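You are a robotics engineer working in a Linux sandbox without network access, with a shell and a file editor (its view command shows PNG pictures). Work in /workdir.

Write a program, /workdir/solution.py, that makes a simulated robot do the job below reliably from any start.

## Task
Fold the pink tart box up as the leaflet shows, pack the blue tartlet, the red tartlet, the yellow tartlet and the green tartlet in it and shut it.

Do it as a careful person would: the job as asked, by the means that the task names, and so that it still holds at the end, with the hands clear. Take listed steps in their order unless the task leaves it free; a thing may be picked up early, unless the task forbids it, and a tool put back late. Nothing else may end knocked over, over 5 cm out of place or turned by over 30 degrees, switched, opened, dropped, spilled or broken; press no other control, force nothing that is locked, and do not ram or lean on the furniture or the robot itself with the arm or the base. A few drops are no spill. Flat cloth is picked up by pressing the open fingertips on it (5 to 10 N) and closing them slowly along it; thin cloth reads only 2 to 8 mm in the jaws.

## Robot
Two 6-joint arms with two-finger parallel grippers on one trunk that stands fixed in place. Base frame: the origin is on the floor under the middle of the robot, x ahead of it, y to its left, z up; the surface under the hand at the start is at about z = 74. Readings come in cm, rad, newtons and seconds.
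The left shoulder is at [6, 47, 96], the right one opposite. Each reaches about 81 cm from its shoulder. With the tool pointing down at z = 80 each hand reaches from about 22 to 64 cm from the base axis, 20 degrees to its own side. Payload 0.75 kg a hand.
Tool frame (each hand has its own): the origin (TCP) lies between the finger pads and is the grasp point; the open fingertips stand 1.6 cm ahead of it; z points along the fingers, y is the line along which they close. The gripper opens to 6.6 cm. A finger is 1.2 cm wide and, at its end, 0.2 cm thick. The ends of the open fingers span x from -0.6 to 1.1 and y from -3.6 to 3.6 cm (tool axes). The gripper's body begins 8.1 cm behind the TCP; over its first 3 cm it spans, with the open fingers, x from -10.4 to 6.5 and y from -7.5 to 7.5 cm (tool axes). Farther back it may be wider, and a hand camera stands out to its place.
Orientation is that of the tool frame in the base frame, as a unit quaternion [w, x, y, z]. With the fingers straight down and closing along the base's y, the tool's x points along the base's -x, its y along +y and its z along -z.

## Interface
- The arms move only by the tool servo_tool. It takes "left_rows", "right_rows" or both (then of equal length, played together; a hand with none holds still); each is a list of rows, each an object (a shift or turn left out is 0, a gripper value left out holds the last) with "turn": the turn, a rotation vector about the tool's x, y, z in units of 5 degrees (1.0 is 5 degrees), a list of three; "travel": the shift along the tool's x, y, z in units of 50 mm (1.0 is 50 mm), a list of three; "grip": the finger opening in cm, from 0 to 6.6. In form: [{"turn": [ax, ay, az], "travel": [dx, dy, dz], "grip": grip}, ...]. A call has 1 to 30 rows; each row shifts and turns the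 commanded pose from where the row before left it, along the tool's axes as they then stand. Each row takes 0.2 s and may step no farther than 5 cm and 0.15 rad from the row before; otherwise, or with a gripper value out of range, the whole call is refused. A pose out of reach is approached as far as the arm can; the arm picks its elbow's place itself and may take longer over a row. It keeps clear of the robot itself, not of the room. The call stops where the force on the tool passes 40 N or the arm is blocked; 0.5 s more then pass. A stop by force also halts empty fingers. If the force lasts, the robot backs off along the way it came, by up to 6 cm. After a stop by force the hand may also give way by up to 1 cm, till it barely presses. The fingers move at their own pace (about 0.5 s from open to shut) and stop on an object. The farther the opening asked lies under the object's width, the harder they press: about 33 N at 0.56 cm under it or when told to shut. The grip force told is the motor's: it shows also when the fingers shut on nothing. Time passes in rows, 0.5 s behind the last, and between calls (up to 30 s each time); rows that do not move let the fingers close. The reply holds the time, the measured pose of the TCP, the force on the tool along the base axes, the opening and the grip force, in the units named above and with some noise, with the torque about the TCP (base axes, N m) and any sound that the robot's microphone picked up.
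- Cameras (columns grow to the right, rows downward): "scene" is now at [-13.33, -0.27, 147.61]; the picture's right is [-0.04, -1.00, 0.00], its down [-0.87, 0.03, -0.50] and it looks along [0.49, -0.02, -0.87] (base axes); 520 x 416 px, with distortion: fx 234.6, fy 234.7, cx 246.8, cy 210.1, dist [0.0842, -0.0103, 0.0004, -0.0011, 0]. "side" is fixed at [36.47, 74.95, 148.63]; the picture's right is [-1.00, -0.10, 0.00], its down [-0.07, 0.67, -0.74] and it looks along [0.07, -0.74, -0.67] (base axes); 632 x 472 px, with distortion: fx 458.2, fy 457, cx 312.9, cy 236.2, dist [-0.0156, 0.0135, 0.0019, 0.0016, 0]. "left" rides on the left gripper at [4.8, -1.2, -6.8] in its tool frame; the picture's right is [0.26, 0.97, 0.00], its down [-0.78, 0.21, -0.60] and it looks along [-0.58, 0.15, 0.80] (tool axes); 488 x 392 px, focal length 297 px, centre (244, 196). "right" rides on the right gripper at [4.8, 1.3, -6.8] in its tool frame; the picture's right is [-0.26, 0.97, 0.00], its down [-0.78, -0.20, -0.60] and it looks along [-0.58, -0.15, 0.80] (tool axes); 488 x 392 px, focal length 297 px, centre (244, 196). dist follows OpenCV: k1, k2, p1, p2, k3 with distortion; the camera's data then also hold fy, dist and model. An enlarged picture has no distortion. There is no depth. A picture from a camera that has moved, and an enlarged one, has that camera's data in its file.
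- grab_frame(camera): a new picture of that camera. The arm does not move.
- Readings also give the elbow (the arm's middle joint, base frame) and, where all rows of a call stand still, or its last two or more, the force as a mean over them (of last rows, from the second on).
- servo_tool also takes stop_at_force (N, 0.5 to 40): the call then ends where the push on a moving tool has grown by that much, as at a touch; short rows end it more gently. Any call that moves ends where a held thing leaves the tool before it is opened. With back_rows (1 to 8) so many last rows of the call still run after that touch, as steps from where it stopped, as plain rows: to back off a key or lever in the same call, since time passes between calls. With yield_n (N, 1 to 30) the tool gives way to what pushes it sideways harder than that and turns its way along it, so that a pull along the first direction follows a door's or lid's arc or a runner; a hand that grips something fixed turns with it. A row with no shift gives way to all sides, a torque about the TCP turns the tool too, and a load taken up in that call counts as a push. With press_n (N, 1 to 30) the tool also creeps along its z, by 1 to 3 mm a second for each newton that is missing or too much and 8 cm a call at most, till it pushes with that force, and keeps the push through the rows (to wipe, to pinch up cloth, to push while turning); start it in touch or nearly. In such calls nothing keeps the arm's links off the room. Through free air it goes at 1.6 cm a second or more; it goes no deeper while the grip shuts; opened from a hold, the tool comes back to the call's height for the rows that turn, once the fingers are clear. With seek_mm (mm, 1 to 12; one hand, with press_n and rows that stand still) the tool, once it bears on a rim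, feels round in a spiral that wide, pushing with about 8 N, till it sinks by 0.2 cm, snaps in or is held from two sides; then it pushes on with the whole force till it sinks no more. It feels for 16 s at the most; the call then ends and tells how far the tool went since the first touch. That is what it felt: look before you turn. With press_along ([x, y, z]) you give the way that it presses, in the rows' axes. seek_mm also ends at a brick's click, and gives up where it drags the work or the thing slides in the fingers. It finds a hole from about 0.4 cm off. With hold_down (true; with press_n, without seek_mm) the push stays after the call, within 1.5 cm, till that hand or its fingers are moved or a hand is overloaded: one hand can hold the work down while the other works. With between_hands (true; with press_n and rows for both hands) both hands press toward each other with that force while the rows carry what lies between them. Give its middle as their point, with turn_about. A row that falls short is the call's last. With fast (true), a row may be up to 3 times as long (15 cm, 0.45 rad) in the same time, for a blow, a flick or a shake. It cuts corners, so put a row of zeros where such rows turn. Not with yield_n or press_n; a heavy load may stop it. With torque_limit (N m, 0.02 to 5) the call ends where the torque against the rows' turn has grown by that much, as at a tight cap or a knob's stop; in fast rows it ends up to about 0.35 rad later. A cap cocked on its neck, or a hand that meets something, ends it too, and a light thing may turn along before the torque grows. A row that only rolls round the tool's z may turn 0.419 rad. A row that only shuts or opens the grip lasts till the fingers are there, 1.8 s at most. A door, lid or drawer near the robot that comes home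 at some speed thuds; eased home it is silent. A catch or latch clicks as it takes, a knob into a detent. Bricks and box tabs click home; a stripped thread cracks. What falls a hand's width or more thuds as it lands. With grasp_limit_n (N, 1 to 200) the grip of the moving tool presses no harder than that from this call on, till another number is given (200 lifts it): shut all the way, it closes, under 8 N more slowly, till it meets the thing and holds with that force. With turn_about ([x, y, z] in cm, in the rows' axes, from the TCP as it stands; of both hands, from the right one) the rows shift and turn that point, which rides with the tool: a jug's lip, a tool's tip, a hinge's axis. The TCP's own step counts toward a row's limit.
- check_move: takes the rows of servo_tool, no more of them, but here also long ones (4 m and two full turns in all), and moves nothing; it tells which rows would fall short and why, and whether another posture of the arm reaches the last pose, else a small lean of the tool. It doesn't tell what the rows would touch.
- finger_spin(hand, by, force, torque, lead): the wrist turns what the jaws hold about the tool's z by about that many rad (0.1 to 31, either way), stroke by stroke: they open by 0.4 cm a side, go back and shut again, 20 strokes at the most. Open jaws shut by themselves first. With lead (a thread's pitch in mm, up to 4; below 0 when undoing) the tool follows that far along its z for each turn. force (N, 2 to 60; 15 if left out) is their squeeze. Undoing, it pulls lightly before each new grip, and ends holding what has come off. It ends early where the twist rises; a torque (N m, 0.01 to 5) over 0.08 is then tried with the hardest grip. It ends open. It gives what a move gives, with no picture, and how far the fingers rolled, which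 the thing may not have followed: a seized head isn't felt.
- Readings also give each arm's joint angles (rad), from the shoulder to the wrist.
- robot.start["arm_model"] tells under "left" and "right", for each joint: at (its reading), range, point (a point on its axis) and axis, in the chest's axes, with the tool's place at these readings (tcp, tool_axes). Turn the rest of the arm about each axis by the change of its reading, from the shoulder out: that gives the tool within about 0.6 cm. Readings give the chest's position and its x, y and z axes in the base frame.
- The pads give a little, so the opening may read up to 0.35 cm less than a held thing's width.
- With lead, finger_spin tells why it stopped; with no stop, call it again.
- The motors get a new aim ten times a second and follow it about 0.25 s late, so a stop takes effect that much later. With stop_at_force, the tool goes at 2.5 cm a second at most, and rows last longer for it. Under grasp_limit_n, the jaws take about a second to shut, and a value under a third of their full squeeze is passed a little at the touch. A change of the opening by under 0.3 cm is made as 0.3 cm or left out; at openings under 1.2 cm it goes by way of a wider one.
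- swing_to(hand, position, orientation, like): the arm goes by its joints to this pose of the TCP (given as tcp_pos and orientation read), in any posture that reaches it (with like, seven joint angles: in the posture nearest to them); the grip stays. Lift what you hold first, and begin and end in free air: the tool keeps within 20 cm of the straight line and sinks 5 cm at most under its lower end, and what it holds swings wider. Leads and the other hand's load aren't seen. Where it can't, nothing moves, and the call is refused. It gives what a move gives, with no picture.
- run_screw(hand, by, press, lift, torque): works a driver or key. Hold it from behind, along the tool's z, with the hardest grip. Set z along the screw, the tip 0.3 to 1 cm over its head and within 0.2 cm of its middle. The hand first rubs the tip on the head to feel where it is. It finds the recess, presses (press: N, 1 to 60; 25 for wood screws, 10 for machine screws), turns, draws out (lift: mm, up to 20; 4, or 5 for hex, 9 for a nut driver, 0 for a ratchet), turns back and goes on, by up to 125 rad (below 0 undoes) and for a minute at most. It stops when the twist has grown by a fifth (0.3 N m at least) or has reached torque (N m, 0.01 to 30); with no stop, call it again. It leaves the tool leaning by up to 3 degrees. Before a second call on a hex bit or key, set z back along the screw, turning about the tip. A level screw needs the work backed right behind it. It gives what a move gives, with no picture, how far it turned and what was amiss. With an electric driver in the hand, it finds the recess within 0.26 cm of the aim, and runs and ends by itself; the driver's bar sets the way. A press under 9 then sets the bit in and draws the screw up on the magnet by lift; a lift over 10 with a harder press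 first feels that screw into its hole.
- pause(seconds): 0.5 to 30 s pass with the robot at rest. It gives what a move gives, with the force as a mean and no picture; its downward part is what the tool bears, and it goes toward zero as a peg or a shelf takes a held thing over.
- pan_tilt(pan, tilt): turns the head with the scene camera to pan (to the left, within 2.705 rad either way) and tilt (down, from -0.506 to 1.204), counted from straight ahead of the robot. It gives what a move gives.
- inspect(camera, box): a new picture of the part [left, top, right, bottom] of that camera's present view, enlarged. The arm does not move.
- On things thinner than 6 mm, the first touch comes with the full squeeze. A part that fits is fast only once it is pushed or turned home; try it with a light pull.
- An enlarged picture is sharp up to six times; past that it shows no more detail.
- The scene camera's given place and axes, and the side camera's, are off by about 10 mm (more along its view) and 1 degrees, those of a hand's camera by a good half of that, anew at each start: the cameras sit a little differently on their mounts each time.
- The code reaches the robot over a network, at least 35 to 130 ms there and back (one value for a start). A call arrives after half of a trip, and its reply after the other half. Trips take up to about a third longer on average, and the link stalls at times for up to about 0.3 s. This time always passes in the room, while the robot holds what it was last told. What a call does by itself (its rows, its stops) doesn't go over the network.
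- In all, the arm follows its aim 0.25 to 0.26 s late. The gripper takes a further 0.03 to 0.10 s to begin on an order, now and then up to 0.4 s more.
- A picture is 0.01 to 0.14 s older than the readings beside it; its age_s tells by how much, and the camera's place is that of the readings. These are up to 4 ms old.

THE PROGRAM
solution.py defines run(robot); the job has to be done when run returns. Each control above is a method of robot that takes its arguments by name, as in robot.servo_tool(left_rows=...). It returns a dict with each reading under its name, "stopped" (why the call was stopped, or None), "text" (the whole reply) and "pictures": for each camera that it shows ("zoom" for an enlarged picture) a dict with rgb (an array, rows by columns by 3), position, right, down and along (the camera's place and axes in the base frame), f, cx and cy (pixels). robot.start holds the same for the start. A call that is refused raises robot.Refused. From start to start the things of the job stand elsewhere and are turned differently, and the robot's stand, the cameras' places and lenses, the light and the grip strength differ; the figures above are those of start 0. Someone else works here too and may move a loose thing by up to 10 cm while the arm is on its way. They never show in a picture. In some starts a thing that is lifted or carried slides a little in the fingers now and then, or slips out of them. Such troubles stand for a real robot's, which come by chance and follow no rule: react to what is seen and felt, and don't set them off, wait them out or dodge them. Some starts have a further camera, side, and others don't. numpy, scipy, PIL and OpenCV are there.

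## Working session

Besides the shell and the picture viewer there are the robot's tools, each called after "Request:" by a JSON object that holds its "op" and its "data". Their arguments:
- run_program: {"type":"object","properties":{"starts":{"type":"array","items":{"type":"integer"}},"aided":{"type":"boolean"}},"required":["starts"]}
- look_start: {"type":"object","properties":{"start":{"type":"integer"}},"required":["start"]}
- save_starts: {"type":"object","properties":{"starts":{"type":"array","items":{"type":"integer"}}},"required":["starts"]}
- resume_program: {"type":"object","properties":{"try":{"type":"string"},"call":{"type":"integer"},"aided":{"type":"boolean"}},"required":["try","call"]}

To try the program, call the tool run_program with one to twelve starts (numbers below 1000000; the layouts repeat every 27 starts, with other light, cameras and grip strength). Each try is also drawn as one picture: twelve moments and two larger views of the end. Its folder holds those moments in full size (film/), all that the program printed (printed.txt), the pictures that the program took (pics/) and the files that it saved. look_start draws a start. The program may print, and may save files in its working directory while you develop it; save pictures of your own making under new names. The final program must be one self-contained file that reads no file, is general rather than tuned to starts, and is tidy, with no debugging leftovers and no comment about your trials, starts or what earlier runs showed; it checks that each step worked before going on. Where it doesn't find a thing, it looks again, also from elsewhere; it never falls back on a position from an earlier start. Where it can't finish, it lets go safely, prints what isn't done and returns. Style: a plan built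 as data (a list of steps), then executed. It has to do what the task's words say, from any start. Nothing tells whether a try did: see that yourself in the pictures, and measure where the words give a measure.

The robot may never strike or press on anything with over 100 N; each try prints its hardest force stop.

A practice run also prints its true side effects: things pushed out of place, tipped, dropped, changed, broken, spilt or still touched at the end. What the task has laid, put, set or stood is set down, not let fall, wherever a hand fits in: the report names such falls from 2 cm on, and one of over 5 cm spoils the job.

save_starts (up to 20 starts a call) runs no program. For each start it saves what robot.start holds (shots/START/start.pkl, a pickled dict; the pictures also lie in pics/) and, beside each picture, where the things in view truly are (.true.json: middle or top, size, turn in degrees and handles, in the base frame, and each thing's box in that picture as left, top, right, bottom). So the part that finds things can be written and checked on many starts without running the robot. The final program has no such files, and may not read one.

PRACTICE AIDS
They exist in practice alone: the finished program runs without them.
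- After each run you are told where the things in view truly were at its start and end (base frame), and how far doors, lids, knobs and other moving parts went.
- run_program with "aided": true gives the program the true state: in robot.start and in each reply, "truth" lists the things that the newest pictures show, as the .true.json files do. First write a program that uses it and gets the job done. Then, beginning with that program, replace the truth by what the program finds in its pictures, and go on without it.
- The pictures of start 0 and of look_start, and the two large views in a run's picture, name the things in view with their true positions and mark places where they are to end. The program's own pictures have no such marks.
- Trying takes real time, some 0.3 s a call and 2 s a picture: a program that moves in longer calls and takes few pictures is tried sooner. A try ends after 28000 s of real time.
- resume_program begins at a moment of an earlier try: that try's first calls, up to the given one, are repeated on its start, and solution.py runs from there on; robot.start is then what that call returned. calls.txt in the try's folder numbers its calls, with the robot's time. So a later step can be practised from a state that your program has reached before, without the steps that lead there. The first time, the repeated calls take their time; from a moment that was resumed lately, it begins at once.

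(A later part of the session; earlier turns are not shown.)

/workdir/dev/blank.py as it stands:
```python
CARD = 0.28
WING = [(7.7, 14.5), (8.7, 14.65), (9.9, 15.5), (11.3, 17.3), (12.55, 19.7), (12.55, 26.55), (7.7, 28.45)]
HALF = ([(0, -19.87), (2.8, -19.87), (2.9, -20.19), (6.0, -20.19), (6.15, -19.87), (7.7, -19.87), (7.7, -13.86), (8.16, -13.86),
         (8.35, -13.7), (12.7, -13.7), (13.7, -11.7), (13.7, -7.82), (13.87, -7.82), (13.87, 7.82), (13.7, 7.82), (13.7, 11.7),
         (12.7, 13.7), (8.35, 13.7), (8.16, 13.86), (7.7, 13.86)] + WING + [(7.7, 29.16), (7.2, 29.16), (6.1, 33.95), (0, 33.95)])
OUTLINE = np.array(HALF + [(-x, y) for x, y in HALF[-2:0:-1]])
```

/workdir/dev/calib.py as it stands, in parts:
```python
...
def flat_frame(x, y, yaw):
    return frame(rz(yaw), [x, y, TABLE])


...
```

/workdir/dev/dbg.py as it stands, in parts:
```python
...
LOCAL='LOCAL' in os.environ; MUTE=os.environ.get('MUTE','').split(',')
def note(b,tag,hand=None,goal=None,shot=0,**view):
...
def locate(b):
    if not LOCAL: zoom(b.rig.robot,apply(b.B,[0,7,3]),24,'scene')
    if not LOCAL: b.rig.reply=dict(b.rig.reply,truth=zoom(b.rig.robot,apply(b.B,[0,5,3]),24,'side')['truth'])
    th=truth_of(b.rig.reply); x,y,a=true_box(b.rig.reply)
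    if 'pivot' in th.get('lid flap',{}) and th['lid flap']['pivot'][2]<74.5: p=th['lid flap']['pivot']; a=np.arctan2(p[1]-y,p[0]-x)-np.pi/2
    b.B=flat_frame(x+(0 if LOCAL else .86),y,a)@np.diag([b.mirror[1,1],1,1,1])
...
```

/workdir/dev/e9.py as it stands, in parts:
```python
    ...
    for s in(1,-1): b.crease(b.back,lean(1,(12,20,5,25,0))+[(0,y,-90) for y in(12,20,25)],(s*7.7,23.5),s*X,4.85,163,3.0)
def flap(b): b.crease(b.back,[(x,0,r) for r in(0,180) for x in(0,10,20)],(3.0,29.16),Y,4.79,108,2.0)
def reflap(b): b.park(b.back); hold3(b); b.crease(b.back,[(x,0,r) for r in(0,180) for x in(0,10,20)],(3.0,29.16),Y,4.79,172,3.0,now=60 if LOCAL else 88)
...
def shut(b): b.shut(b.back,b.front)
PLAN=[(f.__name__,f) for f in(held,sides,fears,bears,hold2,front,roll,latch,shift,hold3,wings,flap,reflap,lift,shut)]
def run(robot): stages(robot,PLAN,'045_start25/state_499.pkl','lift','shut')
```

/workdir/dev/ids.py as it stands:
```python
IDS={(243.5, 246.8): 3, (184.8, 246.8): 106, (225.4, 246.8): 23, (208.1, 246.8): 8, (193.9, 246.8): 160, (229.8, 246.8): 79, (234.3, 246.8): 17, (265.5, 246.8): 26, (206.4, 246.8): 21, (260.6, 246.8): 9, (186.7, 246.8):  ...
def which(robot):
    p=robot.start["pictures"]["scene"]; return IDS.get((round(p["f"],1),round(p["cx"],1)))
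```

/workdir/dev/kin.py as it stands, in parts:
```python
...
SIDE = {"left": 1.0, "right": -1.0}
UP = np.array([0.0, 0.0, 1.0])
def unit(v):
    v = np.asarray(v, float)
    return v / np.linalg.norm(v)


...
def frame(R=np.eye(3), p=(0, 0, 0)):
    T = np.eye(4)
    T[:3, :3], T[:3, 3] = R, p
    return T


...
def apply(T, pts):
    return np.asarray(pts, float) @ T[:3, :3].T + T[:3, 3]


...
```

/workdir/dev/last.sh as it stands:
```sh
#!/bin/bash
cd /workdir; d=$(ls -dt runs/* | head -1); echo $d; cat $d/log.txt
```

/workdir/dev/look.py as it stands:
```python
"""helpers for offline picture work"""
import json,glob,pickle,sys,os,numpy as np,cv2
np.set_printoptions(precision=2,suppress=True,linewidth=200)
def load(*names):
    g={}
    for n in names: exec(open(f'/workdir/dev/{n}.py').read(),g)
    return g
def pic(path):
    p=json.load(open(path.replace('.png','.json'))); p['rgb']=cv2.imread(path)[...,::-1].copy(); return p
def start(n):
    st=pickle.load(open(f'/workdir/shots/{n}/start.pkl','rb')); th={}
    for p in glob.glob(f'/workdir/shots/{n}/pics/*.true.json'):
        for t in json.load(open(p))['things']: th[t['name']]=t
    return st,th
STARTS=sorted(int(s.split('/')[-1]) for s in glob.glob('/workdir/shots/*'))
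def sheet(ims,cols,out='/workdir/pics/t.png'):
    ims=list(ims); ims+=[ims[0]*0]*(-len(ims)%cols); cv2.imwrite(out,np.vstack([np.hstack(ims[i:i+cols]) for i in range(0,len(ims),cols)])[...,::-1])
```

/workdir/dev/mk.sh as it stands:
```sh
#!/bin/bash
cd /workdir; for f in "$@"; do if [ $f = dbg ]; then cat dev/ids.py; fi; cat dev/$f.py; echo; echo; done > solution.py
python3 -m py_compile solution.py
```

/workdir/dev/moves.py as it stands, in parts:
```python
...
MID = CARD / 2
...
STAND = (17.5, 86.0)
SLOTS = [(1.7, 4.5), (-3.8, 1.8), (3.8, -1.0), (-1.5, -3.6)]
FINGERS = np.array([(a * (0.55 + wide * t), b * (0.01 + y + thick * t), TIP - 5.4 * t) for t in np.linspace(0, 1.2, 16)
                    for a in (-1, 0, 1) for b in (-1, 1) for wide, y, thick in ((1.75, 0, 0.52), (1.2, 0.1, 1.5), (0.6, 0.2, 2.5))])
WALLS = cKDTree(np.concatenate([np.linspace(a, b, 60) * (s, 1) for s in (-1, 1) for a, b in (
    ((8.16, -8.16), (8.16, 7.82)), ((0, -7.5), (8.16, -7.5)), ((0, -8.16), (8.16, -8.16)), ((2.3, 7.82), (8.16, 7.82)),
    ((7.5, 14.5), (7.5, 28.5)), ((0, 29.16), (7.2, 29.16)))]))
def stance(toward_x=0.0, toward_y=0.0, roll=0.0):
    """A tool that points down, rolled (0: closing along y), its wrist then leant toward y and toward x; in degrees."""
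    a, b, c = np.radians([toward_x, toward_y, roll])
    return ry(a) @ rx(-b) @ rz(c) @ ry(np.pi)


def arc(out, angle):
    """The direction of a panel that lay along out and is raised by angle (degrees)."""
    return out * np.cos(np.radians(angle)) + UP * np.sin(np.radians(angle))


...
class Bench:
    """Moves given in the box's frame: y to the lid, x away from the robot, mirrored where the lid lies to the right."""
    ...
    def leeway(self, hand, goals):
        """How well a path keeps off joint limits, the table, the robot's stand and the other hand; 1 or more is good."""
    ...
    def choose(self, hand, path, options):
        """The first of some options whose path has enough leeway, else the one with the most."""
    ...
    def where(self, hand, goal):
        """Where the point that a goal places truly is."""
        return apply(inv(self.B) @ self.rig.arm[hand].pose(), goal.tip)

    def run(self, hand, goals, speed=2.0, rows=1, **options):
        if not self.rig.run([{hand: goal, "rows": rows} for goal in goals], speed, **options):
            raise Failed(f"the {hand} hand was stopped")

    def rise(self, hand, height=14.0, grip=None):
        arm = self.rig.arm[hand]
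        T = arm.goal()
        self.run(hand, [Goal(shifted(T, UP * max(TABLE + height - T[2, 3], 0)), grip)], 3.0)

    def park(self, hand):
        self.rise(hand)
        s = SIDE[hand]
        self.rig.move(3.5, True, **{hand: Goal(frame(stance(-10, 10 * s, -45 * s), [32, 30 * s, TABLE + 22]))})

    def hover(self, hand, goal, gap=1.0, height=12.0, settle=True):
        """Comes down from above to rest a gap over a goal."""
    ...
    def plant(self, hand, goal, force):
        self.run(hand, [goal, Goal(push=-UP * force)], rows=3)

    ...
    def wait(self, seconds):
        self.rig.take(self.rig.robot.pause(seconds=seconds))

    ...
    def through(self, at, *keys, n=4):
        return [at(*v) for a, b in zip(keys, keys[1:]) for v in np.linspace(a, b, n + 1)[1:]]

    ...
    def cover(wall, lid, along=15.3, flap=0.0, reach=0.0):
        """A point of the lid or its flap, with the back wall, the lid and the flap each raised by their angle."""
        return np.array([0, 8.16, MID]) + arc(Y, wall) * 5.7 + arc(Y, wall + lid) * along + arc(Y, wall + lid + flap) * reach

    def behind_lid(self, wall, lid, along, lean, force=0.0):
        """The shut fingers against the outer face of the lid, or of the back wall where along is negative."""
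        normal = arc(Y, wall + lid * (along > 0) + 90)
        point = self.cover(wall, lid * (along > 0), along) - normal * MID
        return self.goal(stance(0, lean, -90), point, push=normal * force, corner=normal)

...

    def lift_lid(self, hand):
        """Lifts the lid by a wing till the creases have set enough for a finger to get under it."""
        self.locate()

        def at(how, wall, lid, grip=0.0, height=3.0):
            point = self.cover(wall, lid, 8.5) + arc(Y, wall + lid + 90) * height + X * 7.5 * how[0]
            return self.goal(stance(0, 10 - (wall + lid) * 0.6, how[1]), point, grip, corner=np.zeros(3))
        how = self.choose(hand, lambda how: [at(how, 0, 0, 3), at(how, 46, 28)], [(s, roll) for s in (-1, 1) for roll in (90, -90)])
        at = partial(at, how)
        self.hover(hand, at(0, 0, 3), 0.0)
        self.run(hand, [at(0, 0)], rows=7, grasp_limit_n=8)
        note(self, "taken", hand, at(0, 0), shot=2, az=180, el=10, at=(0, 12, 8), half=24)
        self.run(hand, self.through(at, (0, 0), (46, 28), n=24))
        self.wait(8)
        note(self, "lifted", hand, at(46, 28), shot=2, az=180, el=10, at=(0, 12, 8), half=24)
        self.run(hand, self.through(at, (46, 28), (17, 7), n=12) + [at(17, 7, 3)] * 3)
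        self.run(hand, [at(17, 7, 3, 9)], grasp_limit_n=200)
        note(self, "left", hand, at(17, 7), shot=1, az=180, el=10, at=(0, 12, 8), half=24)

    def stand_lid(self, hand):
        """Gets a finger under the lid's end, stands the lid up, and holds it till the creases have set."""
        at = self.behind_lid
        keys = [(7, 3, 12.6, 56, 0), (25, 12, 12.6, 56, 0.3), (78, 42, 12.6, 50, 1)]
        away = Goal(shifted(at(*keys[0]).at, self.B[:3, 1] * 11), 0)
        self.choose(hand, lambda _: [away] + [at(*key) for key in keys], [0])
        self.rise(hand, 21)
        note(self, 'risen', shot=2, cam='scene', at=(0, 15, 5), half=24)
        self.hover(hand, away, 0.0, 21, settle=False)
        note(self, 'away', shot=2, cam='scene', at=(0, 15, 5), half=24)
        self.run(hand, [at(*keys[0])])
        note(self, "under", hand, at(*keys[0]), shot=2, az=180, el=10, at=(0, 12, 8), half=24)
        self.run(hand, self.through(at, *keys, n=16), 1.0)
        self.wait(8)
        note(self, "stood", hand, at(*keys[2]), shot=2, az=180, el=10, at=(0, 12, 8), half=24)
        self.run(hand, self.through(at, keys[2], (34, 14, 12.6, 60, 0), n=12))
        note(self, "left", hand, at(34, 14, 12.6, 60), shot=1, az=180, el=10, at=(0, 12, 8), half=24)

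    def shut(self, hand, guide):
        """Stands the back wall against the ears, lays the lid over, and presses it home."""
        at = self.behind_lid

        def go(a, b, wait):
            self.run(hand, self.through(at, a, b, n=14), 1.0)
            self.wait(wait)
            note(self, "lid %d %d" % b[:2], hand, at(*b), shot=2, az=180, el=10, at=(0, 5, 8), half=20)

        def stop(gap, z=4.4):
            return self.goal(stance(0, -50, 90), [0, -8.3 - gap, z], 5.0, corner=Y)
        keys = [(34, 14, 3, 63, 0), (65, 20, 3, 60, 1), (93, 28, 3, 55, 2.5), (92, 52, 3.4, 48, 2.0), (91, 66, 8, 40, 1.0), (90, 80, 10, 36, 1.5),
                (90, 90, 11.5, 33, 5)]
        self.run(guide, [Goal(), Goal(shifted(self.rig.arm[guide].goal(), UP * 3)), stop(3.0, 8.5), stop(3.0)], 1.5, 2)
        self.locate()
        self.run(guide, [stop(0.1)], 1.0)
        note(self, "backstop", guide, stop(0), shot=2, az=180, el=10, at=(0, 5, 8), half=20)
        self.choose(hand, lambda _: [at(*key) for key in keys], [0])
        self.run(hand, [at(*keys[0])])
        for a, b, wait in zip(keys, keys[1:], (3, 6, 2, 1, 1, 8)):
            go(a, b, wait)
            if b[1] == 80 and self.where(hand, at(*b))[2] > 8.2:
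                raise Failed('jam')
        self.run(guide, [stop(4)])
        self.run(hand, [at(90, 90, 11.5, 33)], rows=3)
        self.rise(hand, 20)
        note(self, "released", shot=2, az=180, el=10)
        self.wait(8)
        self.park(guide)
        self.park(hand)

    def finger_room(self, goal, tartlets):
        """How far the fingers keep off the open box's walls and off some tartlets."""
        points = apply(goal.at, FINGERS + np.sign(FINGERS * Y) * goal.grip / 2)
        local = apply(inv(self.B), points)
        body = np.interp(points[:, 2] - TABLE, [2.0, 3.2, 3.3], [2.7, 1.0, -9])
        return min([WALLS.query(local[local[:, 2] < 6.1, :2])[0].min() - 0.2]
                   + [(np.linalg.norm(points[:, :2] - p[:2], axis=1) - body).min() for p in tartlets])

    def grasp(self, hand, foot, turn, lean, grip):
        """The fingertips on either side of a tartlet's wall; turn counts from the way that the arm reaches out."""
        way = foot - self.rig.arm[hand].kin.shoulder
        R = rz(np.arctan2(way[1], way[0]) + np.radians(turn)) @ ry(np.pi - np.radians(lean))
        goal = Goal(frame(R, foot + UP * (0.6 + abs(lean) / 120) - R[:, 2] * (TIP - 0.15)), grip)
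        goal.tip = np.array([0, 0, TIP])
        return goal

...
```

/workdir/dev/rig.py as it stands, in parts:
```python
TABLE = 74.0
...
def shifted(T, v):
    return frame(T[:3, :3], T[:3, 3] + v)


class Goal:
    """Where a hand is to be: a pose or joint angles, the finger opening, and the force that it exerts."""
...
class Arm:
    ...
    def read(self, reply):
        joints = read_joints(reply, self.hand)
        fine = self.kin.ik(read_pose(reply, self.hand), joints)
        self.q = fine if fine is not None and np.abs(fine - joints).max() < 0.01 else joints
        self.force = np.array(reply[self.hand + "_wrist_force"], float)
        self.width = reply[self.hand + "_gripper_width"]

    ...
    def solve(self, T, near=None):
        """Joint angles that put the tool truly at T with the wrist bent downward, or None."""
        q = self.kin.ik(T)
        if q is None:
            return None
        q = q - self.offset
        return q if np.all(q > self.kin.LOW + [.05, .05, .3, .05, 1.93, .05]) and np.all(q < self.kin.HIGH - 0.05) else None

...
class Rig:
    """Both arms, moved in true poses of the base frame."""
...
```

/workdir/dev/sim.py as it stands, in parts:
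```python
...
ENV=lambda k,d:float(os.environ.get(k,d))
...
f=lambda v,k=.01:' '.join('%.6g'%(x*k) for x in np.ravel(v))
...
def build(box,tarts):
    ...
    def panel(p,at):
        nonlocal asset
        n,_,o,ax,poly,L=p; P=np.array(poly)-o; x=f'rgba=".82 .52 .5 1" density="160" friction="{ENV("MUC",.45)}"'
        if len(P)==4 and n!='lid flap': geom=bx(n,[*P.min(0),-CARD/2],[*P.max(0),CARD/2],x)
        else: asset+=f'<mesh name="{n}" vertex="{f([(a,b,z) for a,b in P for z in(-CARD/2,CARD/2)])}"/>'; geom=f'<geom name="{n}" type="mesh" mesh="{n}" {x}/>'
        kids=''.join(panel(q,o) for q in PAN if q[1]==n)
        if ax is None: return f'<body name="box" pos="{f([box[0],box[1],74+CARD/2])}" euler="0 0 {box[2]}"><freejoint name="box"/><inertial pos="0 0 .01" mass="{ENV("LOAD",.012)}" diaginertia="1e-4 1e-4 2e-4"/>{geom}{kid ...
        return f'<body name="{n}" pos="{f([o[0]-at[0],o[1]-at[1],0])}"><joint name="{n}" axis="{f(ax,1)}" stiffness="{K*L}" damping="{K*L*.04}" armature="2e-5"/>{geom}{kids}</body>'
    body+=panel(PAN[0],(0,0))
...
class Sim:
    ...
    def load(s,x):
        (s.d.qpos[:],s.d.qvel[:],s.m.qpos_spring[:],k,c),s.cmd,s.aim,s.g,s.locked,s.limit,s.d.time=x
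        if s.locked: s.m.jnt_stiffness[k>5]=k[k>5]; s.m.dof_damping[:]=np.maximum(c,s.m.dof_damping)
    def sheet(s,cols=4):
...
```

```bash
cd /workdir
cat > /tmp/slots.py <<'E'
import sys; sys.path.insert(0,'/workdir/dev')
from look import *
g=load('kin','blank','rig','calib','tart','moves'); globals().update(g)
st,th=start(25)
class R: start=st
rig=Rig(R); b=Bench(rig,flat_frame(39.8,-2,0))
for h in SIDE:
    s=SIDE[h]; rig.arm[h].aim=rig.arm[h].solve(frame(stance(-10,10*s,-45*s),[32,30*s,TABLE+22]))
turns=np.arange(-160,161,10)
# finger point clouds relative to the foot, per hand / lean / turn
C={}
for h in SIDE:
    for lean in(0,10,20,30,-10,-20):
        L=[]
        for t in turns:
            foot=apply(b.B,[0,1,CARD]); go=b.grasp(h,foot,t,lean,5.8)
            if b.leeway(h,[go])>.3:
                P=apply(go.at,FINGERS+np.sign(FINGERS*Y)*2.9)-foot; L.append(P)
        C[h,lean]=np.array(L)
print({k:len(v) for k,v in C.items()})
gx,gy=np.mgrid[-15:15:.05,-15:15:.05]; D=WALLS.query(np.c_[gx.ravel(),gy.ravel()])[0].reshape(gx.shape)-.2
def room(h,lean,p,others):
    P=C[h,lean]+np.r_[p,CARD]; i=np.clip(((P[...,:2]+15)/.05+.5).astype(int),0,599); r=np.where(P[...,2]<6.1,D[i[...,0],i[...,1]],9).min(1)
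    body=np.interp(P[...,2],[2.0,3.2,3.3],[2.7,1.0,-9])
    for o in others: r=np.minimum(r,(np.linalg.norm(P[...,:2]-o,axis=2)-body).min(1))
    return r.max()
H=['left','left','right','right']
def table(S,leans=(0,10,20,30,-10)): return np.array([[room(H[i],l,S[i],S[:i]) for l in leans] for i in range(4)])
def score(S):
    d=np.linalg.norm(S[:,None]-S,axis=2)[np.triu_indices(4,1)].min(); t=table(S,(0,10,20))
    return min(t[:,0].min(),t[:,1].min()+.1,(d-5.4),.75)+.25*np.minimum(t,.7).mean()
rng=np.random.default_rng(0); out=[]
from itertools import permutations
for perm in [(0,1,2,3),(1,0,3,2),(2,3,0,1),(3,2,1,0),(0,2,1,3),(1,3,0,2),(2,0,3,1),(0,3,1,2),(2,1,3,0)]:
    S=np.array([(3.1,4.1),(-3.1,4.1),(3.1,-2.1),(-3.1,-2.1)])[list(perm)]; best=score(S)
    for k in range(500):
        T=np.clip(S+rng.normal(size=(4,2))*rng.choice([.08,.3,.7])*(rng.random((4,1))<.5),[-3.8,-2.3],[3.8,4.4]); s=score(T)
        if s>best: S,best=T,s
    out.append((best,S))
for best,S in sorted(out,key=lambda o:-o[0])[:3]: print(round(best,2),S.round(1).tolist()); print(table(S))
E
python3 /tmp/slots.py; python3 - <<'E'
import sys; sys.path.insert(0,'/workdir/dev')
from look import *
for n in range(27):
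    st,th=start(n); b=th['pink tart box']
    print(n,'box %.0f,%.0f,%.0f'%(*b['centre'][:2],b['yaw']),' '.join('%s %.0f,%.0f'%(c[0],*th[c+' tartlet']['centre'][:2]) for c in('blue','red','yellow','green') if c+' tartlet' in th))
E
```

```text
{('left', 0): 33, ('left', 10): 19, ('left', 20): 17, ('left', 30): 17, ('left', -10): 16, ('left', -20): 14, ('right', 0): 33, ('right', 10): 25, ('right', 20): 21, ('right', 30): 19, ('right', -10): 22, ('right', -20): 18}
0.43 [[-3.3, -1.4], [2.6, -1.5], [-2.9, 4.4], [2.8, 4.4]]
[[ 0.62  1.4   1.31  1.72  1.4 ]
 [ 0.66  1.02  1.2   0.98  1.02]
 [ 0.32  0.46  0.58  0.61  0.46]
 [ 0.3   0.41  0.2  -0.14  0.07]]
0.41 [[3.3, -1.5], [-3.1, -1.4], [2.8, 4.4], [-2.9, 4.4]]
[[ 0.6   1.25  1.75  1.82  1.25]
 [ 0.76  1.35  0.73  0.36  1.35]
 [ 0.28  0.68  0.61  0.67 -0.03]
 [ 0.32  0.31  0.11 -0.13  0.31]]
0.39 [[2.6, 3.5], [-3.0, -1.4], [-3.0, 4.4], [3.0, -2.3]]
[[ 0.42  0.78  0.51  0.17  0.78]
 [ 0.7   1.35  1.61  1.72  1.35]
 [ 0.27  0.5   0.31 -0.05  0.5 ]
 [ 0.27  0.61  0.39 -0.13  0.61]]
0 box 41,-17,-6 b 42,23 r 44,36 y 29,-50 g 59,-37
1 box 40,-1,-14 b 34,51 r 50,41 y 58,-27 g 36,-33
2 box 45,9,-35 b 38,38 r 56,46 y 32,-29 g 47,-22
3 box 45,-4,6 b 52,39 r 63,36 y 67,-31 g 36,-35
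4 box 39,-7,12 b 36,34 r 64,28 y 32,-35 g 60,-18
5 box 47,4,170 b 36,35 r 44,38 y 41,-37 g 69,-30
6 box 42,8,31 b 44,41 r 47,51 y 50,-25 g 57,-13
7 box 32,-5,168 b 28,23 r 57,16 y 53,-35 g 29,-52
8 box 36,2,4 b 65,25 r 43,42 y 35,-35 g 59,-38
9 box 45,-8,4 b 34,43 r 48,48 y 51,-36 g 32,-31
10 box 39,11,-11 b 32,46 r 53,52 y 27,-29 g 39,-22
11 box 47,17,161 b 29,32 r 45,45 y 58,-17 g 51,-36
12 box 38,-4,-29 b 52,35 r 39,41 y 48,-37 g 38,-33
13 box 47,6,16 b 60,31 r 58,42 y 46,-28 g 60,-26
14 box 45,-3,16 b 65,41 r 42,43 y 70,-20 g 55,-30
15 box 41,1,-10 b 70,37 r 36,36 y 41,-30 g 65,-31
16 box 35,-9,-34 b 32,23 r 48,39 y 34,-40 g 45,-42
17 box 45,-19,12 b 37,25 r 53,34 y 34,-40 g 56,-49
18 box 42,6,14 b 33,49 r 51,48 y 32,-24 g 42,-30
19 box 45,-9,11 b 49,30 r 48,39 y 56,-43 g 40,-42
20 box 28,0,-12 b 44,37 r 38,45 y 34,-32 g 52,-23
21 box 42,-15,28 b 38,26 r 55,24 y 36,-38 g 65,-40
22 box 43,-5,4 b 41,35 r 51,34 y 42,-34 g 63,-25
23 box 47,-3,21 b 56,22 r 59,40 y 41,-24 g 31,-19
24 box 41,-7,-7 b 55,38 r 32,30 y 38,-37 g 57,-28
25 box 37,-6,5 b 41,36 r 49,31 y 32,-40 g 42,-41
26 box 39,11,36 b 31,47 r 59,40 y 52,-22 g 43,-24
```

```bash
cd /workdir && cut -c1-200 runs/044_start25/log.txt | tail -32; sed -i 's/\[-3.8,-2.3\],\[3.8,4.4\]/[-3.9,-2.7],[3.9,4.5]/; s/range(500)/range(1200)/' /tmp/slots.py; python3 /tmp/slots.py
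```

```text
#342 seen [41.78 36.07 73.67] 0.85 1.00  |  
#352 taken at 4.4,39.4,0.26 e -0.0,-0.1,0.1 g5.22/4 P0 F5,-1,-0 |  
#358 held [ 0.03  0.01 -0.29] 1.00  |  
#364 put at 1.8,4.6,1.26 e 0.1,0.2,-0.0 g5.22/4 P0 F2,-2,3 |  
#374 plan (np.float64(0.8799978199193931), 'left', 20, 20, 10, 2)  |  
#377 seen [50.57 30.43 73.73] 0.84 1.00  |  
#387 taken at 12.7,33.8,0.95 e -0.3,0.2,0.6 g5.12/5 P0 F2,-1,-0 |  
#393 held [ 0.26 -0.26 -0.72] 0.94  |  
#398 put at 3.5,-0.7,1.65 e -0.1,0.1,-0.2 g5.12/5 P0 F0,0,2 |  
#408 plan (1.2233333333333332, 'right', -10, 0, 10, 3)  |  
#411 seen [ 32.82 -40.45  73.74] 0.78 1.00  |  
#419 taken at -7.2,-36.7,0.22 e -0.0,-0.0,-0.1 g5.22/3 P0 F1,0,4 |  
#425 held [-0.42  0.35  1.24] 0.64  |  
#431 put at -1.1,-4.1,0.31 e 0.0,-0.1,0.5 g5.22/4 P0 F-7,-6,8 |  
#441 plan (np.float64(0.8647384594459983), 'right', -20, 0, -70, 1)  | box=38.0,-3.8,2 
#444 seen [ 43.16 -41.51  73.48] 0.89 1.00  |  
#452 taken at 2.7,-37.8,-0.05 e -0.1,0.0,-0.2 g5.22/4 P0 F2,-0,5 |  
#458 held [0.62 0.18 1.69] 0.67  |  
#464 put at -4.3,1.8,0.26 e 0.2,0.2,0.8 g5.25/4 P0 F-5,-8,7 |  
{'blue': array([1.88, 4.83]), 'red': array([ 3.77, -0.74]), 'yellow': array([-1.05, -4.06]), 'green': array([-4.13,  1.96])}
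#473 == pack  |  
snapshot 473
#475 choose 0 [ 2.1  1.3  3.7  3.   5.   1.1 10. ]  |  
#483 taken at -7.5,20.6,2.78 e 0.1,-0.2,0.0 g0.26/6 P0 F5,8,-0 | llw=90 lf=87 box=38.1,-3.8,2 
#485 lifted at -7.3,14.2,11.42 e 0.3,-0.1,0.2 g0.26/5 P0 F5,8,-6 | bw=14 llw=89 lid=12 box=39.0,-6.6,3 t10 
#485 choose 0 [ 3.5  3.7  5.7  2.2  5.2  1.7 23.5]  |  
#489 under at 0.4,15.2,6.98 e 0.4,-0.2,0.4 g0.00/26 P0 F-4,4,4 | lid=11 box=39.0,-6.7,3 t11 
#493 == lift  | bw=12 llw=92 lid=10 box=38.4,-7.1,1 t11 
snapshot 493
   #495 servo_tool ['stopped in row 5 (right hand): the force on the tool passed its limit at 43 N (the readings are from after the stop); the commanded pose is now the measured one']
FAILED shut the right hand was stopped
#496 shut  | bw=29 lid=12 wt=83 box=39.0,-6.3,2 t1 
{('left', 0): 33, ('left', 10): 19, ('left', 20): 17, ('left', 30): 17, ('left', -10): 16, ('left', -20): 14, ('right', 0): 33, ('right', 10): 25, ('right', 20): 21, ('right', 30): 19, ('right', -10): 22, ('right', -20): 18}
0.46 [[-3.1, -1.4], [2.8, -1.4], [-2.9, 4.4], [2.9, 4.5]]
[[ 0.75  1.4   1.51  1.67  1.4 ]
 [ 0.75  1.03  1.3   0.98  1.03]
 [ 0.33  0.52  0.7   0.61  0.52]
 [ 0.32  0.48  0.27 -0.1  -0.01]]
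0.43 [[2.2, -2.7], [2.9, 3.2], [-3.5, -1.2], [-2.9, 4.5]]
[[ 0.55  1.31  1.76  2.16  0.62]
 [ 0.42  0.41 -0.09 -0.13  0.41]
 [ 0.65  0.7   0.25 -0.08  0.7 ]
 [ 0.32  0.52  0.41  0.04  0.52]]
0.41 [[2.8, -2.1], [-3.5, -1.7], [2.7, 3.6], [-3.0, 4.5]]
[[0.45 1.2  1.8  2.35 0.65]
 [0.4  1.1  0.6  0.21 1.1 ]
 [0.28 0.67 0.81 0.61 0.13]
 [0.28 0.47 0.48 0.1  0.47]]
```

```bash
cd /workdir && sed -i 's/.reshape(gx.shape)-.2/.reshape(gx.shape)+.2/; s/range(1200)/range(700)/' /tmp/slots.py; python3 /tmp/slots.py
```

```text
{('left', 0): 33, ('left', 10): 19, ('left', 20): 17, ('left', 30): 17, ('left', -10): 16, ('left', -20): 14, ('right', 0): 33, ('right', 10): 25, ('right', 20): 21, ('right', 30): 19, ('right', -10): 22, ('right', -20): 18}
0.76 [[-3.1, -1.9], [2.9, -2.3], [-3.0, 4.5], [3.0, 4.5]]
[[0.7  1.35 1.86 2.41 1.35]
 [0.75 0.95 1.09 1.1  0.95]
 [0.62 0.92 1.19 0.91 0.92]
 [0.59 0.68 0.47 0.29 0.4 ]]
0.74 [[3.0, 4.5], [3.6, -1.7], [-3.1, 4.4], [-2.5, -1.6]]
[[0.67 0.5  0.51 0.36 0.5 ]
 [0.71 0.86 0.87 0.99 0.63]
 [0.58 0.55 0.72 0.41 0.55]
 [0.9  0.69 0.34 0.25 0.69]]
0.72 [[2.5, -2.7], [-3.6, -1.6], [3.2, 3.5], [-3.0, 4.5]]
[[0.73 1.36 1.81 2.21 0.67]
 [0.66 0.83 0.38 0.29 0.83]
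 [0.56 1.01 1.22 0.91 0.55]
 [0.62 0.78 0.6  0.28 0.78]]
```

```bash
cd /workdir && python3 - <<'E'
s=open('dev/moves.py').read()
s=s.replace("SLOTS = [(1.7, 4.5), (-3.8, 1.8), (3.8, -1.0), (-1.5, -3.6)]","SLOTS = [(-3.1, -2.0), (3.1, -2.0), (-3.1, 4.3), (3.1, 4.3)]").replace("[0].min() - 0.2]","[0].min() + 0.2]")
s=s.replace("(91, 66, 8, 40, 1.0), (90, 80, 10, 36, 1.5)","(88, 66, 8, 40, 0.7), (87, 79, 10, 36, 1.0)").replace("b[1] == 80 and","b[1] == 79 and").replace("[2] > 8.2:","[2] > 8.6:")
open('dev/moves.py','w').write(s)
s=open('dev/e9.py').read()
s=s.replace("'045_start25/state_499.pkl','lift','shut'","'042_start25/state_304.pkl','flap','shut'").replace("4.79,108,2.0","4.79,169,3.0").replace("flap,reflap,lift,shut)","flap,pack,lift,shut)")
open('dev/e9.py','w').write(s)
E
dev/mk.sh kin blank rig calib tart moves dbg e9
```

```text
(no output)
```

Request:
{"op": "resume_program", "data": {"try": "042_start25", "call": 304, "aided": true}}

```text
start 25: the program ran to its end; ended at 960 s after 242 calls; force stops 0; side effects: none; picture: runs/047_start25/film.png
truly, at the start (base frame, cm): pink tart box middle [37.1, -6.0, 74.1], turned 5.0 degrees; blue tartlet middle [40.7, 36.2, 75.4], turned -72.0 degrees; pink tart box inside top [37.1, -5.8, 74.3], turned 5.0 degrees; red tartlet middle [49.4, 30.6, 75.4], turned 43.0 degrees; yellow tartlet middle [31.8, -40.3, 75.4], turned 9.0 degrees; green tartlet middle [42.1, -41.3, 75.4], turned -137.0 degrees; pink tart box back wall middle [36.1, 5.0, 74.1], turned to -0.0 degrees (shut 90.0, open 0.0); pink tart box lid middle [35.2, 15.5, 74.1], turned to 0.0 degrees (shut 90.0, open 0.0); pink tart box left back ear middle [25.2, 3.8, 74.1], turned to 0.0 degrees (shut 90.0, open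 0.0); pink tart box right back ear middle [47.1, 5.7, 74.1], turned to 0.0 degrees (shut 90.0, open 0.0); pink tart box left lid wing middle [25.3, 15.0, 74.1], turned to 0.0 degrees (shut 90.0, open 0.0); pink tart box right lid wing middle [45.1, 16.7, 74.1], turned to 0.0 degrees (shut 90.0, open 0.0); pink tart box left side middle [26.1, -6.9, 74.1], turned to -0.0 degrees (shut 90.0, open 0.0); pink tart box left front ear middle [27.1, -17.6, 74.1], turned to -0.0 degrees (shut 90.0, open 0.0); pink tart box front wall middle [38.0, -17.0, 74.1], turned to -0.0 degrees (shut 90.0, open 0.0); pink tart box wall top middle [38.3, -20.1, 74.1], turned to -0.0 degrees (shut 90.0, open 0.0)
truly, at the end (base frame, cm): pink tart box middle [38.5, -3.9, 74.1], turned 0.0 degrees; blue tartlet middle [41.7, -6.4, 75.7], turned -152.0 degrees; pink tart box inside top [38.5, -3.7, 74.3], turned 0.0 degrees; red tartlet middle [35.5, -6.3, 75.7], turned 42.0 degrees; yellow tartlet middle [41.6, 0.7, 75.7], turned -3.0 degrees; green tartlet middle [35.2, 0.4, 75.7], turned -11.0 degrees; pink tart box lid flap middle [38.5, -7.9, 87.6], turned to 99.4 degrees (shut 90.0, open 0.0); pink tart box wall top middle [38.5, -11.7, 79.8], turned to 92.2 degrees (shut 90.0, open 0.0); pink tart box front wall middle [38.5, -12.1, 77.0], turned to 89.5 degrees (shut 90.0, open 0.0); pink tart box inner wall middle [38.5, -11.4, 77.0], turned to 87.0 degrees (shut 90.0, open 0.0); pink tart box left lid wing middle [30.7, -2.6, 83.3], turned to 89.5 degrees (shut 90.0, open 0.0); pink tart box left back ear middle [33.2, 3.9, 77.0], turned to 89.2 degrees (shut 90.0, open 0.0); pink tart box lid middle [38.4, -0.8, 84.7], turned to 57.7 degrees (shut 90.0, open 0.0); pink tart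 box left side middle [30.3, -4.0, 77.0], turned to 90.0 degrees (shut 90.0, open 0.0); pink tart box back wall middle [38.4, 4.7, 77.0], turned to 82.2 degrees (shut 90.0, open 0.0); pink tart box right lid wing middle [45.9, -2.4, 83.3], turned to 96.0 degrees (shut 90.0, open 0.0)
truly, parts that move: pink tart box back wall turns from 90 (shut) to 0 (open) degrees: -0 at the start, -0.2 to 90.6 on the way, 82.2 at the end; pink tart box lid turns from 90 (shut) to 0 (open) degrees: 0 at the start, -0.2 to 92.5 on the way, 57.7 at the end; pink tart box left back ear turns from 90 (shut) to 0 (open) degrees: 0 at the start, 0 to 93.7 on the way, 89.2 at the end; pink tart box right back ear turns from 90 (shut) to 0 (open) degrees: 0 at the start, 0 to 93.8 on the way, 92.8 at the end; pink tart box left lid wing turns from 90 (shut) to 0 (open) degrees: 0 at the start, 0 to 154.5 on the way, 89.5 at the end; pink tart box right lid wing turns from 90 (shut) to 0 (open) degrees: 0 at the start, 0 to 161.5 on the way, 96 at the end; pink tart box left side turns from 90 (shut) to 0 (open) degrees: -0 at the start, -0 to 90.3 on the way, 90 at the end; pink tart box left front ear turns from 90 (shut) to 0 (open) degrees: -0 at the start, -0 to -0 on the way, -0 at the end
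```

```bash
cd /workdir && dev/last.sh | grep -v insist | cut -c1-170
```

```text
runs/047_start25
#306 choose (10, 0, 0) [ 3.3  2.3 13.7 14.3  1.7  1.9 28.2]  |  
#312 planted at 2.8,28.9,0.12 e -0.2,-0.1,-0.2 g5.47/0 P11 F-2,0,18 |  
#313 pinched at 2.8,29.1,0.08 e -0.2,0.2,-0.2 g4.83/7 P11 F-11,5,17 | lf=4 
#315 pried at 2.9,29.0,0.15 e -0.1,0.1,-0.1 g4.70/4 P11 F-12,10,18 | lf=36 box=38.4,-2.9,2 
#319 up at 3.0,29.1,3.82 e 0.0,-0.7,0.3 g5.44/1 P3 F-4,5,-2 | lf=89 box=38.2,-3.0,1 
#327 set at 3.0,25.4,0.96 e -0.0,-0.4,0.0 g5.41/0 P1 F-6,4,3 |  
#329 free  | lf=100 
#330 == flap  |  
snapshot 330
#340 plan (np.float64(1.1366644865860598), 'left', 20, 40, 0, 1)  | box=37.8,-3.6,1 
#343 seen [41.78 36.05 73.81] 0.86 1.00  |  
#352 taken at 4.3,39.6,0.46 e 0.2,-0.0,0.0 g5.15/5 P0 F-2,0,1 |  
#354 held [-0.09 -0.07 -0.03] 1.00  |  
#365 put at 3.1,-2.1,1.29 e -0.0,-0.0,0.2 g5.15/5 P0 F-0,0,2 |  
#375 plan (np.float64(1.0184004565219968), 'left', 10, 0, 40, 0)  |  
#378 seen [50.49 30.41 73.73] 0.84 1.00  |  
#385 taken at 12.5,33.7,0.11 e -0.1,-0.0,-0.2 g5.12/5 P0 F-6,3,4 |  
#387 held [ 0.15 -0.07  0.  ] 0.94  |  
#396 put at -3.2,-1.8,0.64 e -0.1,0.2,-0.4 g5.12/5 P0 F-5,9,3 |  
#406 plan (1.1966666666666668, 'right', 10, 50, 0, 3)  |  
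#409 seen [ 32.74 -40.62  73.83] 0.80 1.00  |  
#417 taken at -6.8,-36.9,0.29 e -0.0,-0.1,-0.1 g5.18/4 P0 F-0,1,6 |  
#419 held [-0.81 -0.05  0.97] 0.44  |  
#429 put at 2.9,4.3,0.76 e -0.2,-0.1,-0.3 g5.18/5 P0 F-2,-3,2 |  
#439 plan (1.1766666666666667, 'right', 10, 0, 80, 2)  |  
#442 seen [ 43.05 -41.48  73.77] 0.90 1.00  |  
#451 taken at 3.6,-37.9,0.27 e 0.1,0.0,-0.0 g5.18/4 P0 F-2,-0,3 |  
#453 held [-0.1  -0.01 -0.17] 1.00  |  
#464 put at -3.4,4.2,1.24 e -0.3,-0.1,0.2 g5.18/4 P0 F-2,-2,2 |  
{'blue': array([ 3.25, -1.98]), 'red': array([-2.94, -1.83]), 'yellow': array([3.11, 4.53]), 'green': array([-3.2 ,  4.28])}
#473 == pack  |  
snapshot 473
#485 steady at 0.2,-6.3,5.49 e 0.2,0.1,-0.1 g4.90/0 P14 F-6,-1,24 | iw=92 wt=89 
#487 choose (-1, -90) [ 2.   0.9 13.6 13.5  2.5  3.9  9.8]  |  
#494 taken at -7.5,22.4,3.04 e -0.0,0.1,-0.1 g0.19/34 P0 F-1,0,8 | iw=89 llw=91 wt=91 
#497 lifted at -7.6,11.6,13.27 e -0.1,0.1,0.0 g0.26/8 P0 F-3,6,4 | bw=48 iw=86 llw=92 lid=22 wt=94 box=37.9,-3.6,1 
#499 left at -7.4,18.1,13.42 e 0.1,-2.1,5.4 g2.94/0 P0 F0,-1,-4 | llw=90 lid=10 
#499 choose 0 [ 2.4  2.8  7.   1.3  8.2  0.7 23.7]  |  
#501 risen  |  
#504 away  | bw=18 box=38.0,-3.6,1 
#506 under at -0.3,26.1,2.86 e -0.3,-0.1,-0.0 g0.00/26 P0 F-4,1,3 | box=38.0,-3.7,1 
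#510 stood at -0.1,3.1,16.41 e -0.1,-0.0,-0.3 g0.00/26 P1 F-3,5,1 | bw=90 lid=25 
#511 left at -0.2,21.4,12.66 e -0.2,-0.1,0.1 g0.00/25 P0 F1,-1,2 | lid=11 
#512 == lift  |  
snapshot 512
#517 backstop at 0.0,-8.4,4.29 e 0.0,-0.1,-0.1 g4.90/0 P0 F-5,-4,3 | bw=42 wt=93 
#517 choose 0 [ 2.2  1.7  5.8  2.1  1.5  1.2 23.9]  |  
#521 lid 65 20 at -0.1,10.8,8.38 e -0.1,-0.2,0.1 g0.00/26 P1 F0,1,-4 | bw=68 lbe=90 lid=12 
#524 lid 93 28 at -0.2,6.4,8.03 e -0.2,-0.1,-0.5 g0.00/26 P3 F-3,9,4 | bw=90 lid=35 box=38.0,-3.9,0 
#527 lid 92 52 at 0.2,5.8,7.37 e 0.2,0.5,-0.6 g0.00/25 P2 F-4,11,3 | bw=91 lbe=94 lid=53 rbe=94 box=38.4,-4.1,0 
#530 lid 88 66 at 0.1,1.4,9.13 e 0.1,0.2,-0.3 g0.00/26 P1 F-6,8,2 | bw=90 iw=87 lbe=93 lid=64 rbe=93 wt=92 box=38.4,-3.9,0 
#533 lid 87 79 at 0.1,-1.0,8.01 e 0.1,0.2,-0.4 g0.00/26 P1 F-5,7,2 | lid=77 box=38.4,-3.8,0 
#536 lid 90 90 at 0.1,-2.9,5.55 e 0.1,0.5,-0.4 g0.00/26 P5 F-4,10,9 | lid=92 lf=103 
#540 released  | bw=82 lid=58 lf=99 box=38.5,-3.9,0 
#546 == shut  | lbe=89 
snapshot 546
```

```bash
cd /workdir
python3 - <<'E'
s=open('dev/moves.py').read()
a=s.index("    def behind_lid("); b=s.index("    def lift_lid(")
s=s[:a]+'''    def behind_lid(self, wall, lid, along, lean, force=0.0, roll=-90):
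        """The shut fingers against the outer face of the lid."""
        normal = arc(Y, wall + lid + 90)
        return self.goal(stance(0, lean, roll), self.cover(wall, lid, along) - normal * MID, push=normal * force, corner=normal)

    def astride(self, lid, force, back=0.0, gap=0.0):
        """One fingertip on the lid and the other behind the back wall's top."""
        normal = arc(Y, 180 + lid)
        upper = self.cover(90, lid, 5.3) - normal * MID
        way = np.array([0, 8.16 + MID + gap, 4.8]) - upper
        return self.goal(stance(0, np.degrees(np.arctan2(-way[2], way[1])), 0), upper, np.linalg.norm(way), -Y, normal * force - Y * back, np.zeros(3))

    def steady(self, hand):
        """Lays the open fingers across the front wall's top and bears down on it."""
        self.locate()
        R = stance(0, -56, 90)
        goal = self.goal(R, np.array([0, -7.45, 6.0]) + unit(R @ [-0.324, 0, 1]) * 1.0, 5.0)
        self.hover(hand, goal)
        self.plant(hand, goal, 13)
        note(self, "steady", hand, goal)

'''+s[b:]
a=s.index("    def stand_lid("); b=s.index("    def finger_room(")
s=s[:a]+'''    def stand_lid(self, hand):
        """Gets a finger under the lid, stands the back wall up, and lays the lid over till the wings are in."""
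        at = self.behind_lid
        keys = [(7, 3, 12.6, 56, 0, -90), (25, 12, 12.6, 56, 0.3, -90), (84, 26, 12.6, 50, 0.8, -90), (91, 28, 7, 50, 1.5, -45), (91, 48, 5.3, 46, 2, 0)]
        away = Goal(shifted(at(*keys[0]).at, self.B[:3, 1] * 8), 0)
        self.choose(hand, lambda _: [away] + [at(*key) for key in keys] + [self.astride(54, 2)], [0])
        self.rise(hand, 21)
        self.hover(hand, away, 0.0, 21, settle=False)
        self.run(hand, [at(*keys[0])])
        self.run(hand, self.through(at, *keys[:3], n=16), 1.0)
        self.wait(6)
        note(self, "stood", hand, at(*keys[2]), shot=2, az=180, el=10, at=(0, 12, 8), half=24)
        self.run(hand, self.through(at, *keys[2:], n=14), 1.0)
        note(self, "over", hand, at(*keys[4]), shot=1, az=180, el=10, at=(0, 5, 8), half=20)
        self.run(hand, [self.astride(50, 2, 0, 0.6), self.astride(54, 2, 0, 0.1)], rows=6)
        self.wait(4)
        note(self, "astride", hand, self.astride(54, 2), shot=2, az=180, el=10, at=(0, 5, 8), half=20)

    def shut(self, hand, guide, FL=58):
        """Bends the flap in with one hand while the other backs the box and lays the lid down."""
        def flap(lid, angle, gap=0.0, force=0.0):
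            normal = arc(Y, 90 + lid + angle + 90)
            return self.goal(stance(0, -56, 90), self.cover(90, lid, 15.3, angle, 3.2) - normal * (MID + gap), 5.0, corner=Y, push=normal * force)

        def both(lid, angle, force):
            return {hand: self.astride(lid - 2, 2 + max(lid - 60, 0) / 8, force), guide: flap(lid, angle, 0, force)}
        T = self.rig.arm[guide].goal()
        self.run(guide, [Goal(), Goal(shifted(T, UP * 1.5)), Goal(shifted(T, UP * 2.5 - self.B[:3, 1] * 6)), flap(57, FL - 25, 3.0), flap(57, FL, 1.2)], 1.5, 2)
        note(self, "before", guide, flap(57, FL, 1.2), shot=2, az=180, el=10)
        self.rig.run(self.through(both, (57, FL, 0), (60, 108, 4), n=14), 1.0)
        note(self, "bent", guide, flap(60, 108), shot=2, az=180, el=10)
        note(self, "bent", hand, self.astride(58, 0))
        self.rig.run(self.through(both, (60, 108, 4), (75, 108, 4), n=12), 1.0)
        note(self, "entered", guide, flap(75, 108), shot=2, az=180, el=10)
        self.rig.run([{hand: self.astride(79, 5), guide: flap(75, 100, 0.3), "rows": 4}, {guide: Goal(shifted(flap(75, 100).at, UP * 1.5 - self.B[:3, 1] * 5))}], 1.0)
        note(self, "alone", hand, self.astride(79, 0), shot=1, az=180, el=10)
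        self.run(hand, self.through(self.astride, (79, 5, 0, 0), (91, 9, 0, 0.3), n=10))
        self.wait(10)
        note(self, "pressed", hand, self.astride(91, 0), shot=2, az=180, el=10)
        self.run(hand, [self.astride(90, 0, 0, 0.7)], rows=4)
        self.rise(hand, 20)
        note(self, "released", shot=2, az=180, el=10)
        self.wait(8)
        self.park(guide)
        self.park(hand)

'''+s[b:]
open('dev/moves.py','w').write(s)
s=open('dev/e9.py').read()
s=s.replace("4.79,169,3.0","4.79,102,2.0").replace("PLAN=[(f.__name__,f) for f in(held,sides,fears,bears,hold2,front,roll,latch,shift,hold3,wings,flap,pack,lift,shut)]","PLAN=[(f.__name__,f) for f in(held,sides,fears,bears,hold2,front,roll,latch,shift,hold3,wings,flap,pack,lift,shut) if not(LOCAL and f is pack)]")
open('dev/e9.py','w').write(s)
E
dev/mk.sh kin blank rig calib tart moves dbg e9 && MUTE=insist,planted,pinched,pried LOAD=.1 BOX="(39.5,-4,0)" K=0.011 FROM=flap python3 dev/sim.py 25 | cut -c1-230
```

```text
#189 choose (10, 0, 0) [ 3.3  2.2 13.3 14.6  1.8  1.9 30.3]  |  | 
#199 up at 3.1,30.8,3.76 e 0.1,1.0,0.3 g5.54/2 P2 F-1,4,3 | lfe=91 lf=70 rfe=91 box=40.0,-2.3,-0 | Rfp-lid:15 Lfp-blue:5 Lfp-table:21 Lfm-lf:13 Lfp-lf:10 Lfm-lid:2
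#207 set at 3.0,28.4,3.69 e 0.0,-0.1,0.1 g5.53/2 P4 F1,3,1 | lf=102 | Lfp-lf:4 Rfp-lid:15
#209 free  | lfe=90 lf=57 rfe=90 | Lfp-lf:4 Rfp-lid:16
#209 == flap  |  | 
#216 steady at -0.0,-6.5,5.78 e -0.0,0.0,0.1 g5.00/0 P13 F-0,0,13 | wt=91 box=39.9,-2.6,0 | Rfp-lid:14 Rfp-wt:6 Rfm-wt:7
#216 choose (-1, 90) [ 1.9  1.  13.6  2.5  5.8  4.3 13.4]  |  | 
#219 taken at -7.5,22.3,3.14 e 0.0,-0.0,0.0 g0.28/8 P0 F-0,0,1 | llw=93 box=39.9,-2.6,-0 | Rfp-wt:6 Rfm-wt:7 Lfp-llw:8 Lfm-llw:8
#221 lifted at -7.6,11.7,13.28 e -0.1,0.1,0.0 g0.28/8 P0 F0,1,-0 | bw=45 llw=90 lid=27 | Lfp-llw:9 Lfm-llw:10 Rfp-wt:7 Rfm-wt:7
#223 left at -7.5,17.7,13.48 e -0.0,-2.4,5.5 g3.00/0 P0 F0,0,0 | bw=13 llw=94 lid=5 | Lfp-llw:9 Lfm-llw:10 Rfp-wt:7 Rfm-wt:6
#223 choose 0 [ 2.1  2.8  7.7  2.   8.6  0.7 25.1]  |  | 
   #228 servo_tool ['STOP force']
FAILED lift the left hand was stopped
#228 lift  | wt=90 | Rfp-wt:6 Rfm-wt:6 Lfp-blue:5 Lcam-blue:53
== sim 25 time 537 calls 39 pics 0 real 16
```

```bash
cd /workdir && python3 - <<'E'
s=open('dev/sim.py').read()
s=s.replace("        if s.locked: s.m.jnt_stiffness[k>5]","        for n in s.tarts:\n            if ENV('NOTART',0): s.d.joint(n).qpos[0]=s.tarts[n][0]/100+.6\n        if s.locked: s.m.jnt_stiffness[k>5]")
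s=s.replace('stiffness="{K*L}"','stiffness="{K*L*(ENV("KLID",1.6) if n=="lid" else 1)}"')
open('dev/sim.py','w').write(s)
E
NOTART=1 MUTE=insist,planted,pinched,pried LOAD=.1 BOX="(39.5,-4,0)" K=0.011 FROM=lift python3 dev/sim.py 25 | cut -c1-230 | tail -n +6
```

```text
#223 choose 0 [ 2.1  2.8  7.7  2.   8.6  0.7 25.1]  |  | 
#231 stood at -0.1,4.6,17.62 e -0.1,-0.0,-0.1 g-0.00/0 P1 F-0,1,0 | bw=82 lid=29 box=39.9,-2.7,-0 | Rfp-wt:6 Rfm-wt:7 Lfp-lid:1
#232 over at -0.4,3.6,9.88 e -0.4,-0.6,0.5 g-0.03/0 P2 F-0,-0,3 | bw=91 llw=95 ls=92 lid=49 rs=92 wt=90 | Lfm-lid:6 Rfp-wt:7 Rfm-wt:6 llw-ls:12 rlw-rs:11 Lfp-lid:4 bw-lbe:1
#234 astride at -0.6,2.2,11.58 e -0.6,-1.7,2.5 g6.07/0 P2 F-2,1,12 | bw=86 llw=94 lid=66 wt=91 | Lfp-lid:16 Rfp-wt:7 Rfm-wt:7 bw-lbe:1 Rfm-lf:1 lbe-llw:4 rbe-rlw:4
#234 == lift  |  | 
#235 before at -0.0,-8.1,14.04 e -0.0,0.0,0.0 g5.00/0 P0 F0,0,0 | lbe=89 lid=69 rbe=89 rlw=94 wt=90 | Lfp-lid:18 Rfp-wt:5 Rfm-wt:6 Rfm-lf:1 rbe-rlw:2 Rfp-lf:1 lbe-llw:2
#236 bent at -0.1,-6.3,10.14 e -0.1,-0.4,-0.2 g5.02/1 P4 F-3,-9,2 | bw=87 lid=75 lf=82 rfe=91 box=40.0,-2.5,0 t2 | Lfp-lid:17 lbe-llw:3 rbe-rlw:3 Rfm-lf:5 Rfp-lf:8
#236 bent at -0.5,2.2,10.89 e -0.5,-1.5,2.1 g5.97/0 P5 F-2,5,14 |  | 
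#237 entered at 0.3,-6.8,7.51 e 0.3,-0.2,0.9 g5.03/1 P4 F-2,-9,6 | bw=88 fw=91 lfe=91 lid=84 lf=62 rbe=90 rlw=95 box=40.2,-2.0,1 | Lfp-lid:17 Rfp-lf:19 llw-ls:1 lbe-llw:4 rlw-rs:2 rbe-rlw:4 fw-lf:13 fw-lfe:3 fw-rfe:3
#238 alone at -0.4,1.5,8.66 e -0.4,-1.5,1.7 g5.68/0 P5 F-0,-1,12 | fw=90 lbe=90 lid=86 lf=53 rbe=91 | Lfp-lid:12 Rfp-lf:10 fw-lfe:1 fw-rfe:1 rbe-rlw:1 fw-lf:7
#240 pressed at -0.4,1.5,7.48 e -0.4,-1.4,1.6 g5.78/0 P9 F0,-3,16 | lbe=89 lf=52 rbe=89 box=40.2,-1.9,1 | Lfp-lid:15 rbe-rlw:2 fw-lf:1 lbe-llw:2
#242 released  | bw=61 lbe=90 lfe=90 ls=93 lid=56 lf=58 rbe=91 rfe=90 rs=93 box=40.4,-2.2,1 | Lfp-lid:18 lbe-llw:2 rbe-rlw:2 fw-lf:1 Lfm-lid:3
#247 == shut  | bw=49 lid=50 lf=57 | 
== sim 25 time 611 calls 38 pics 0 real 22
```

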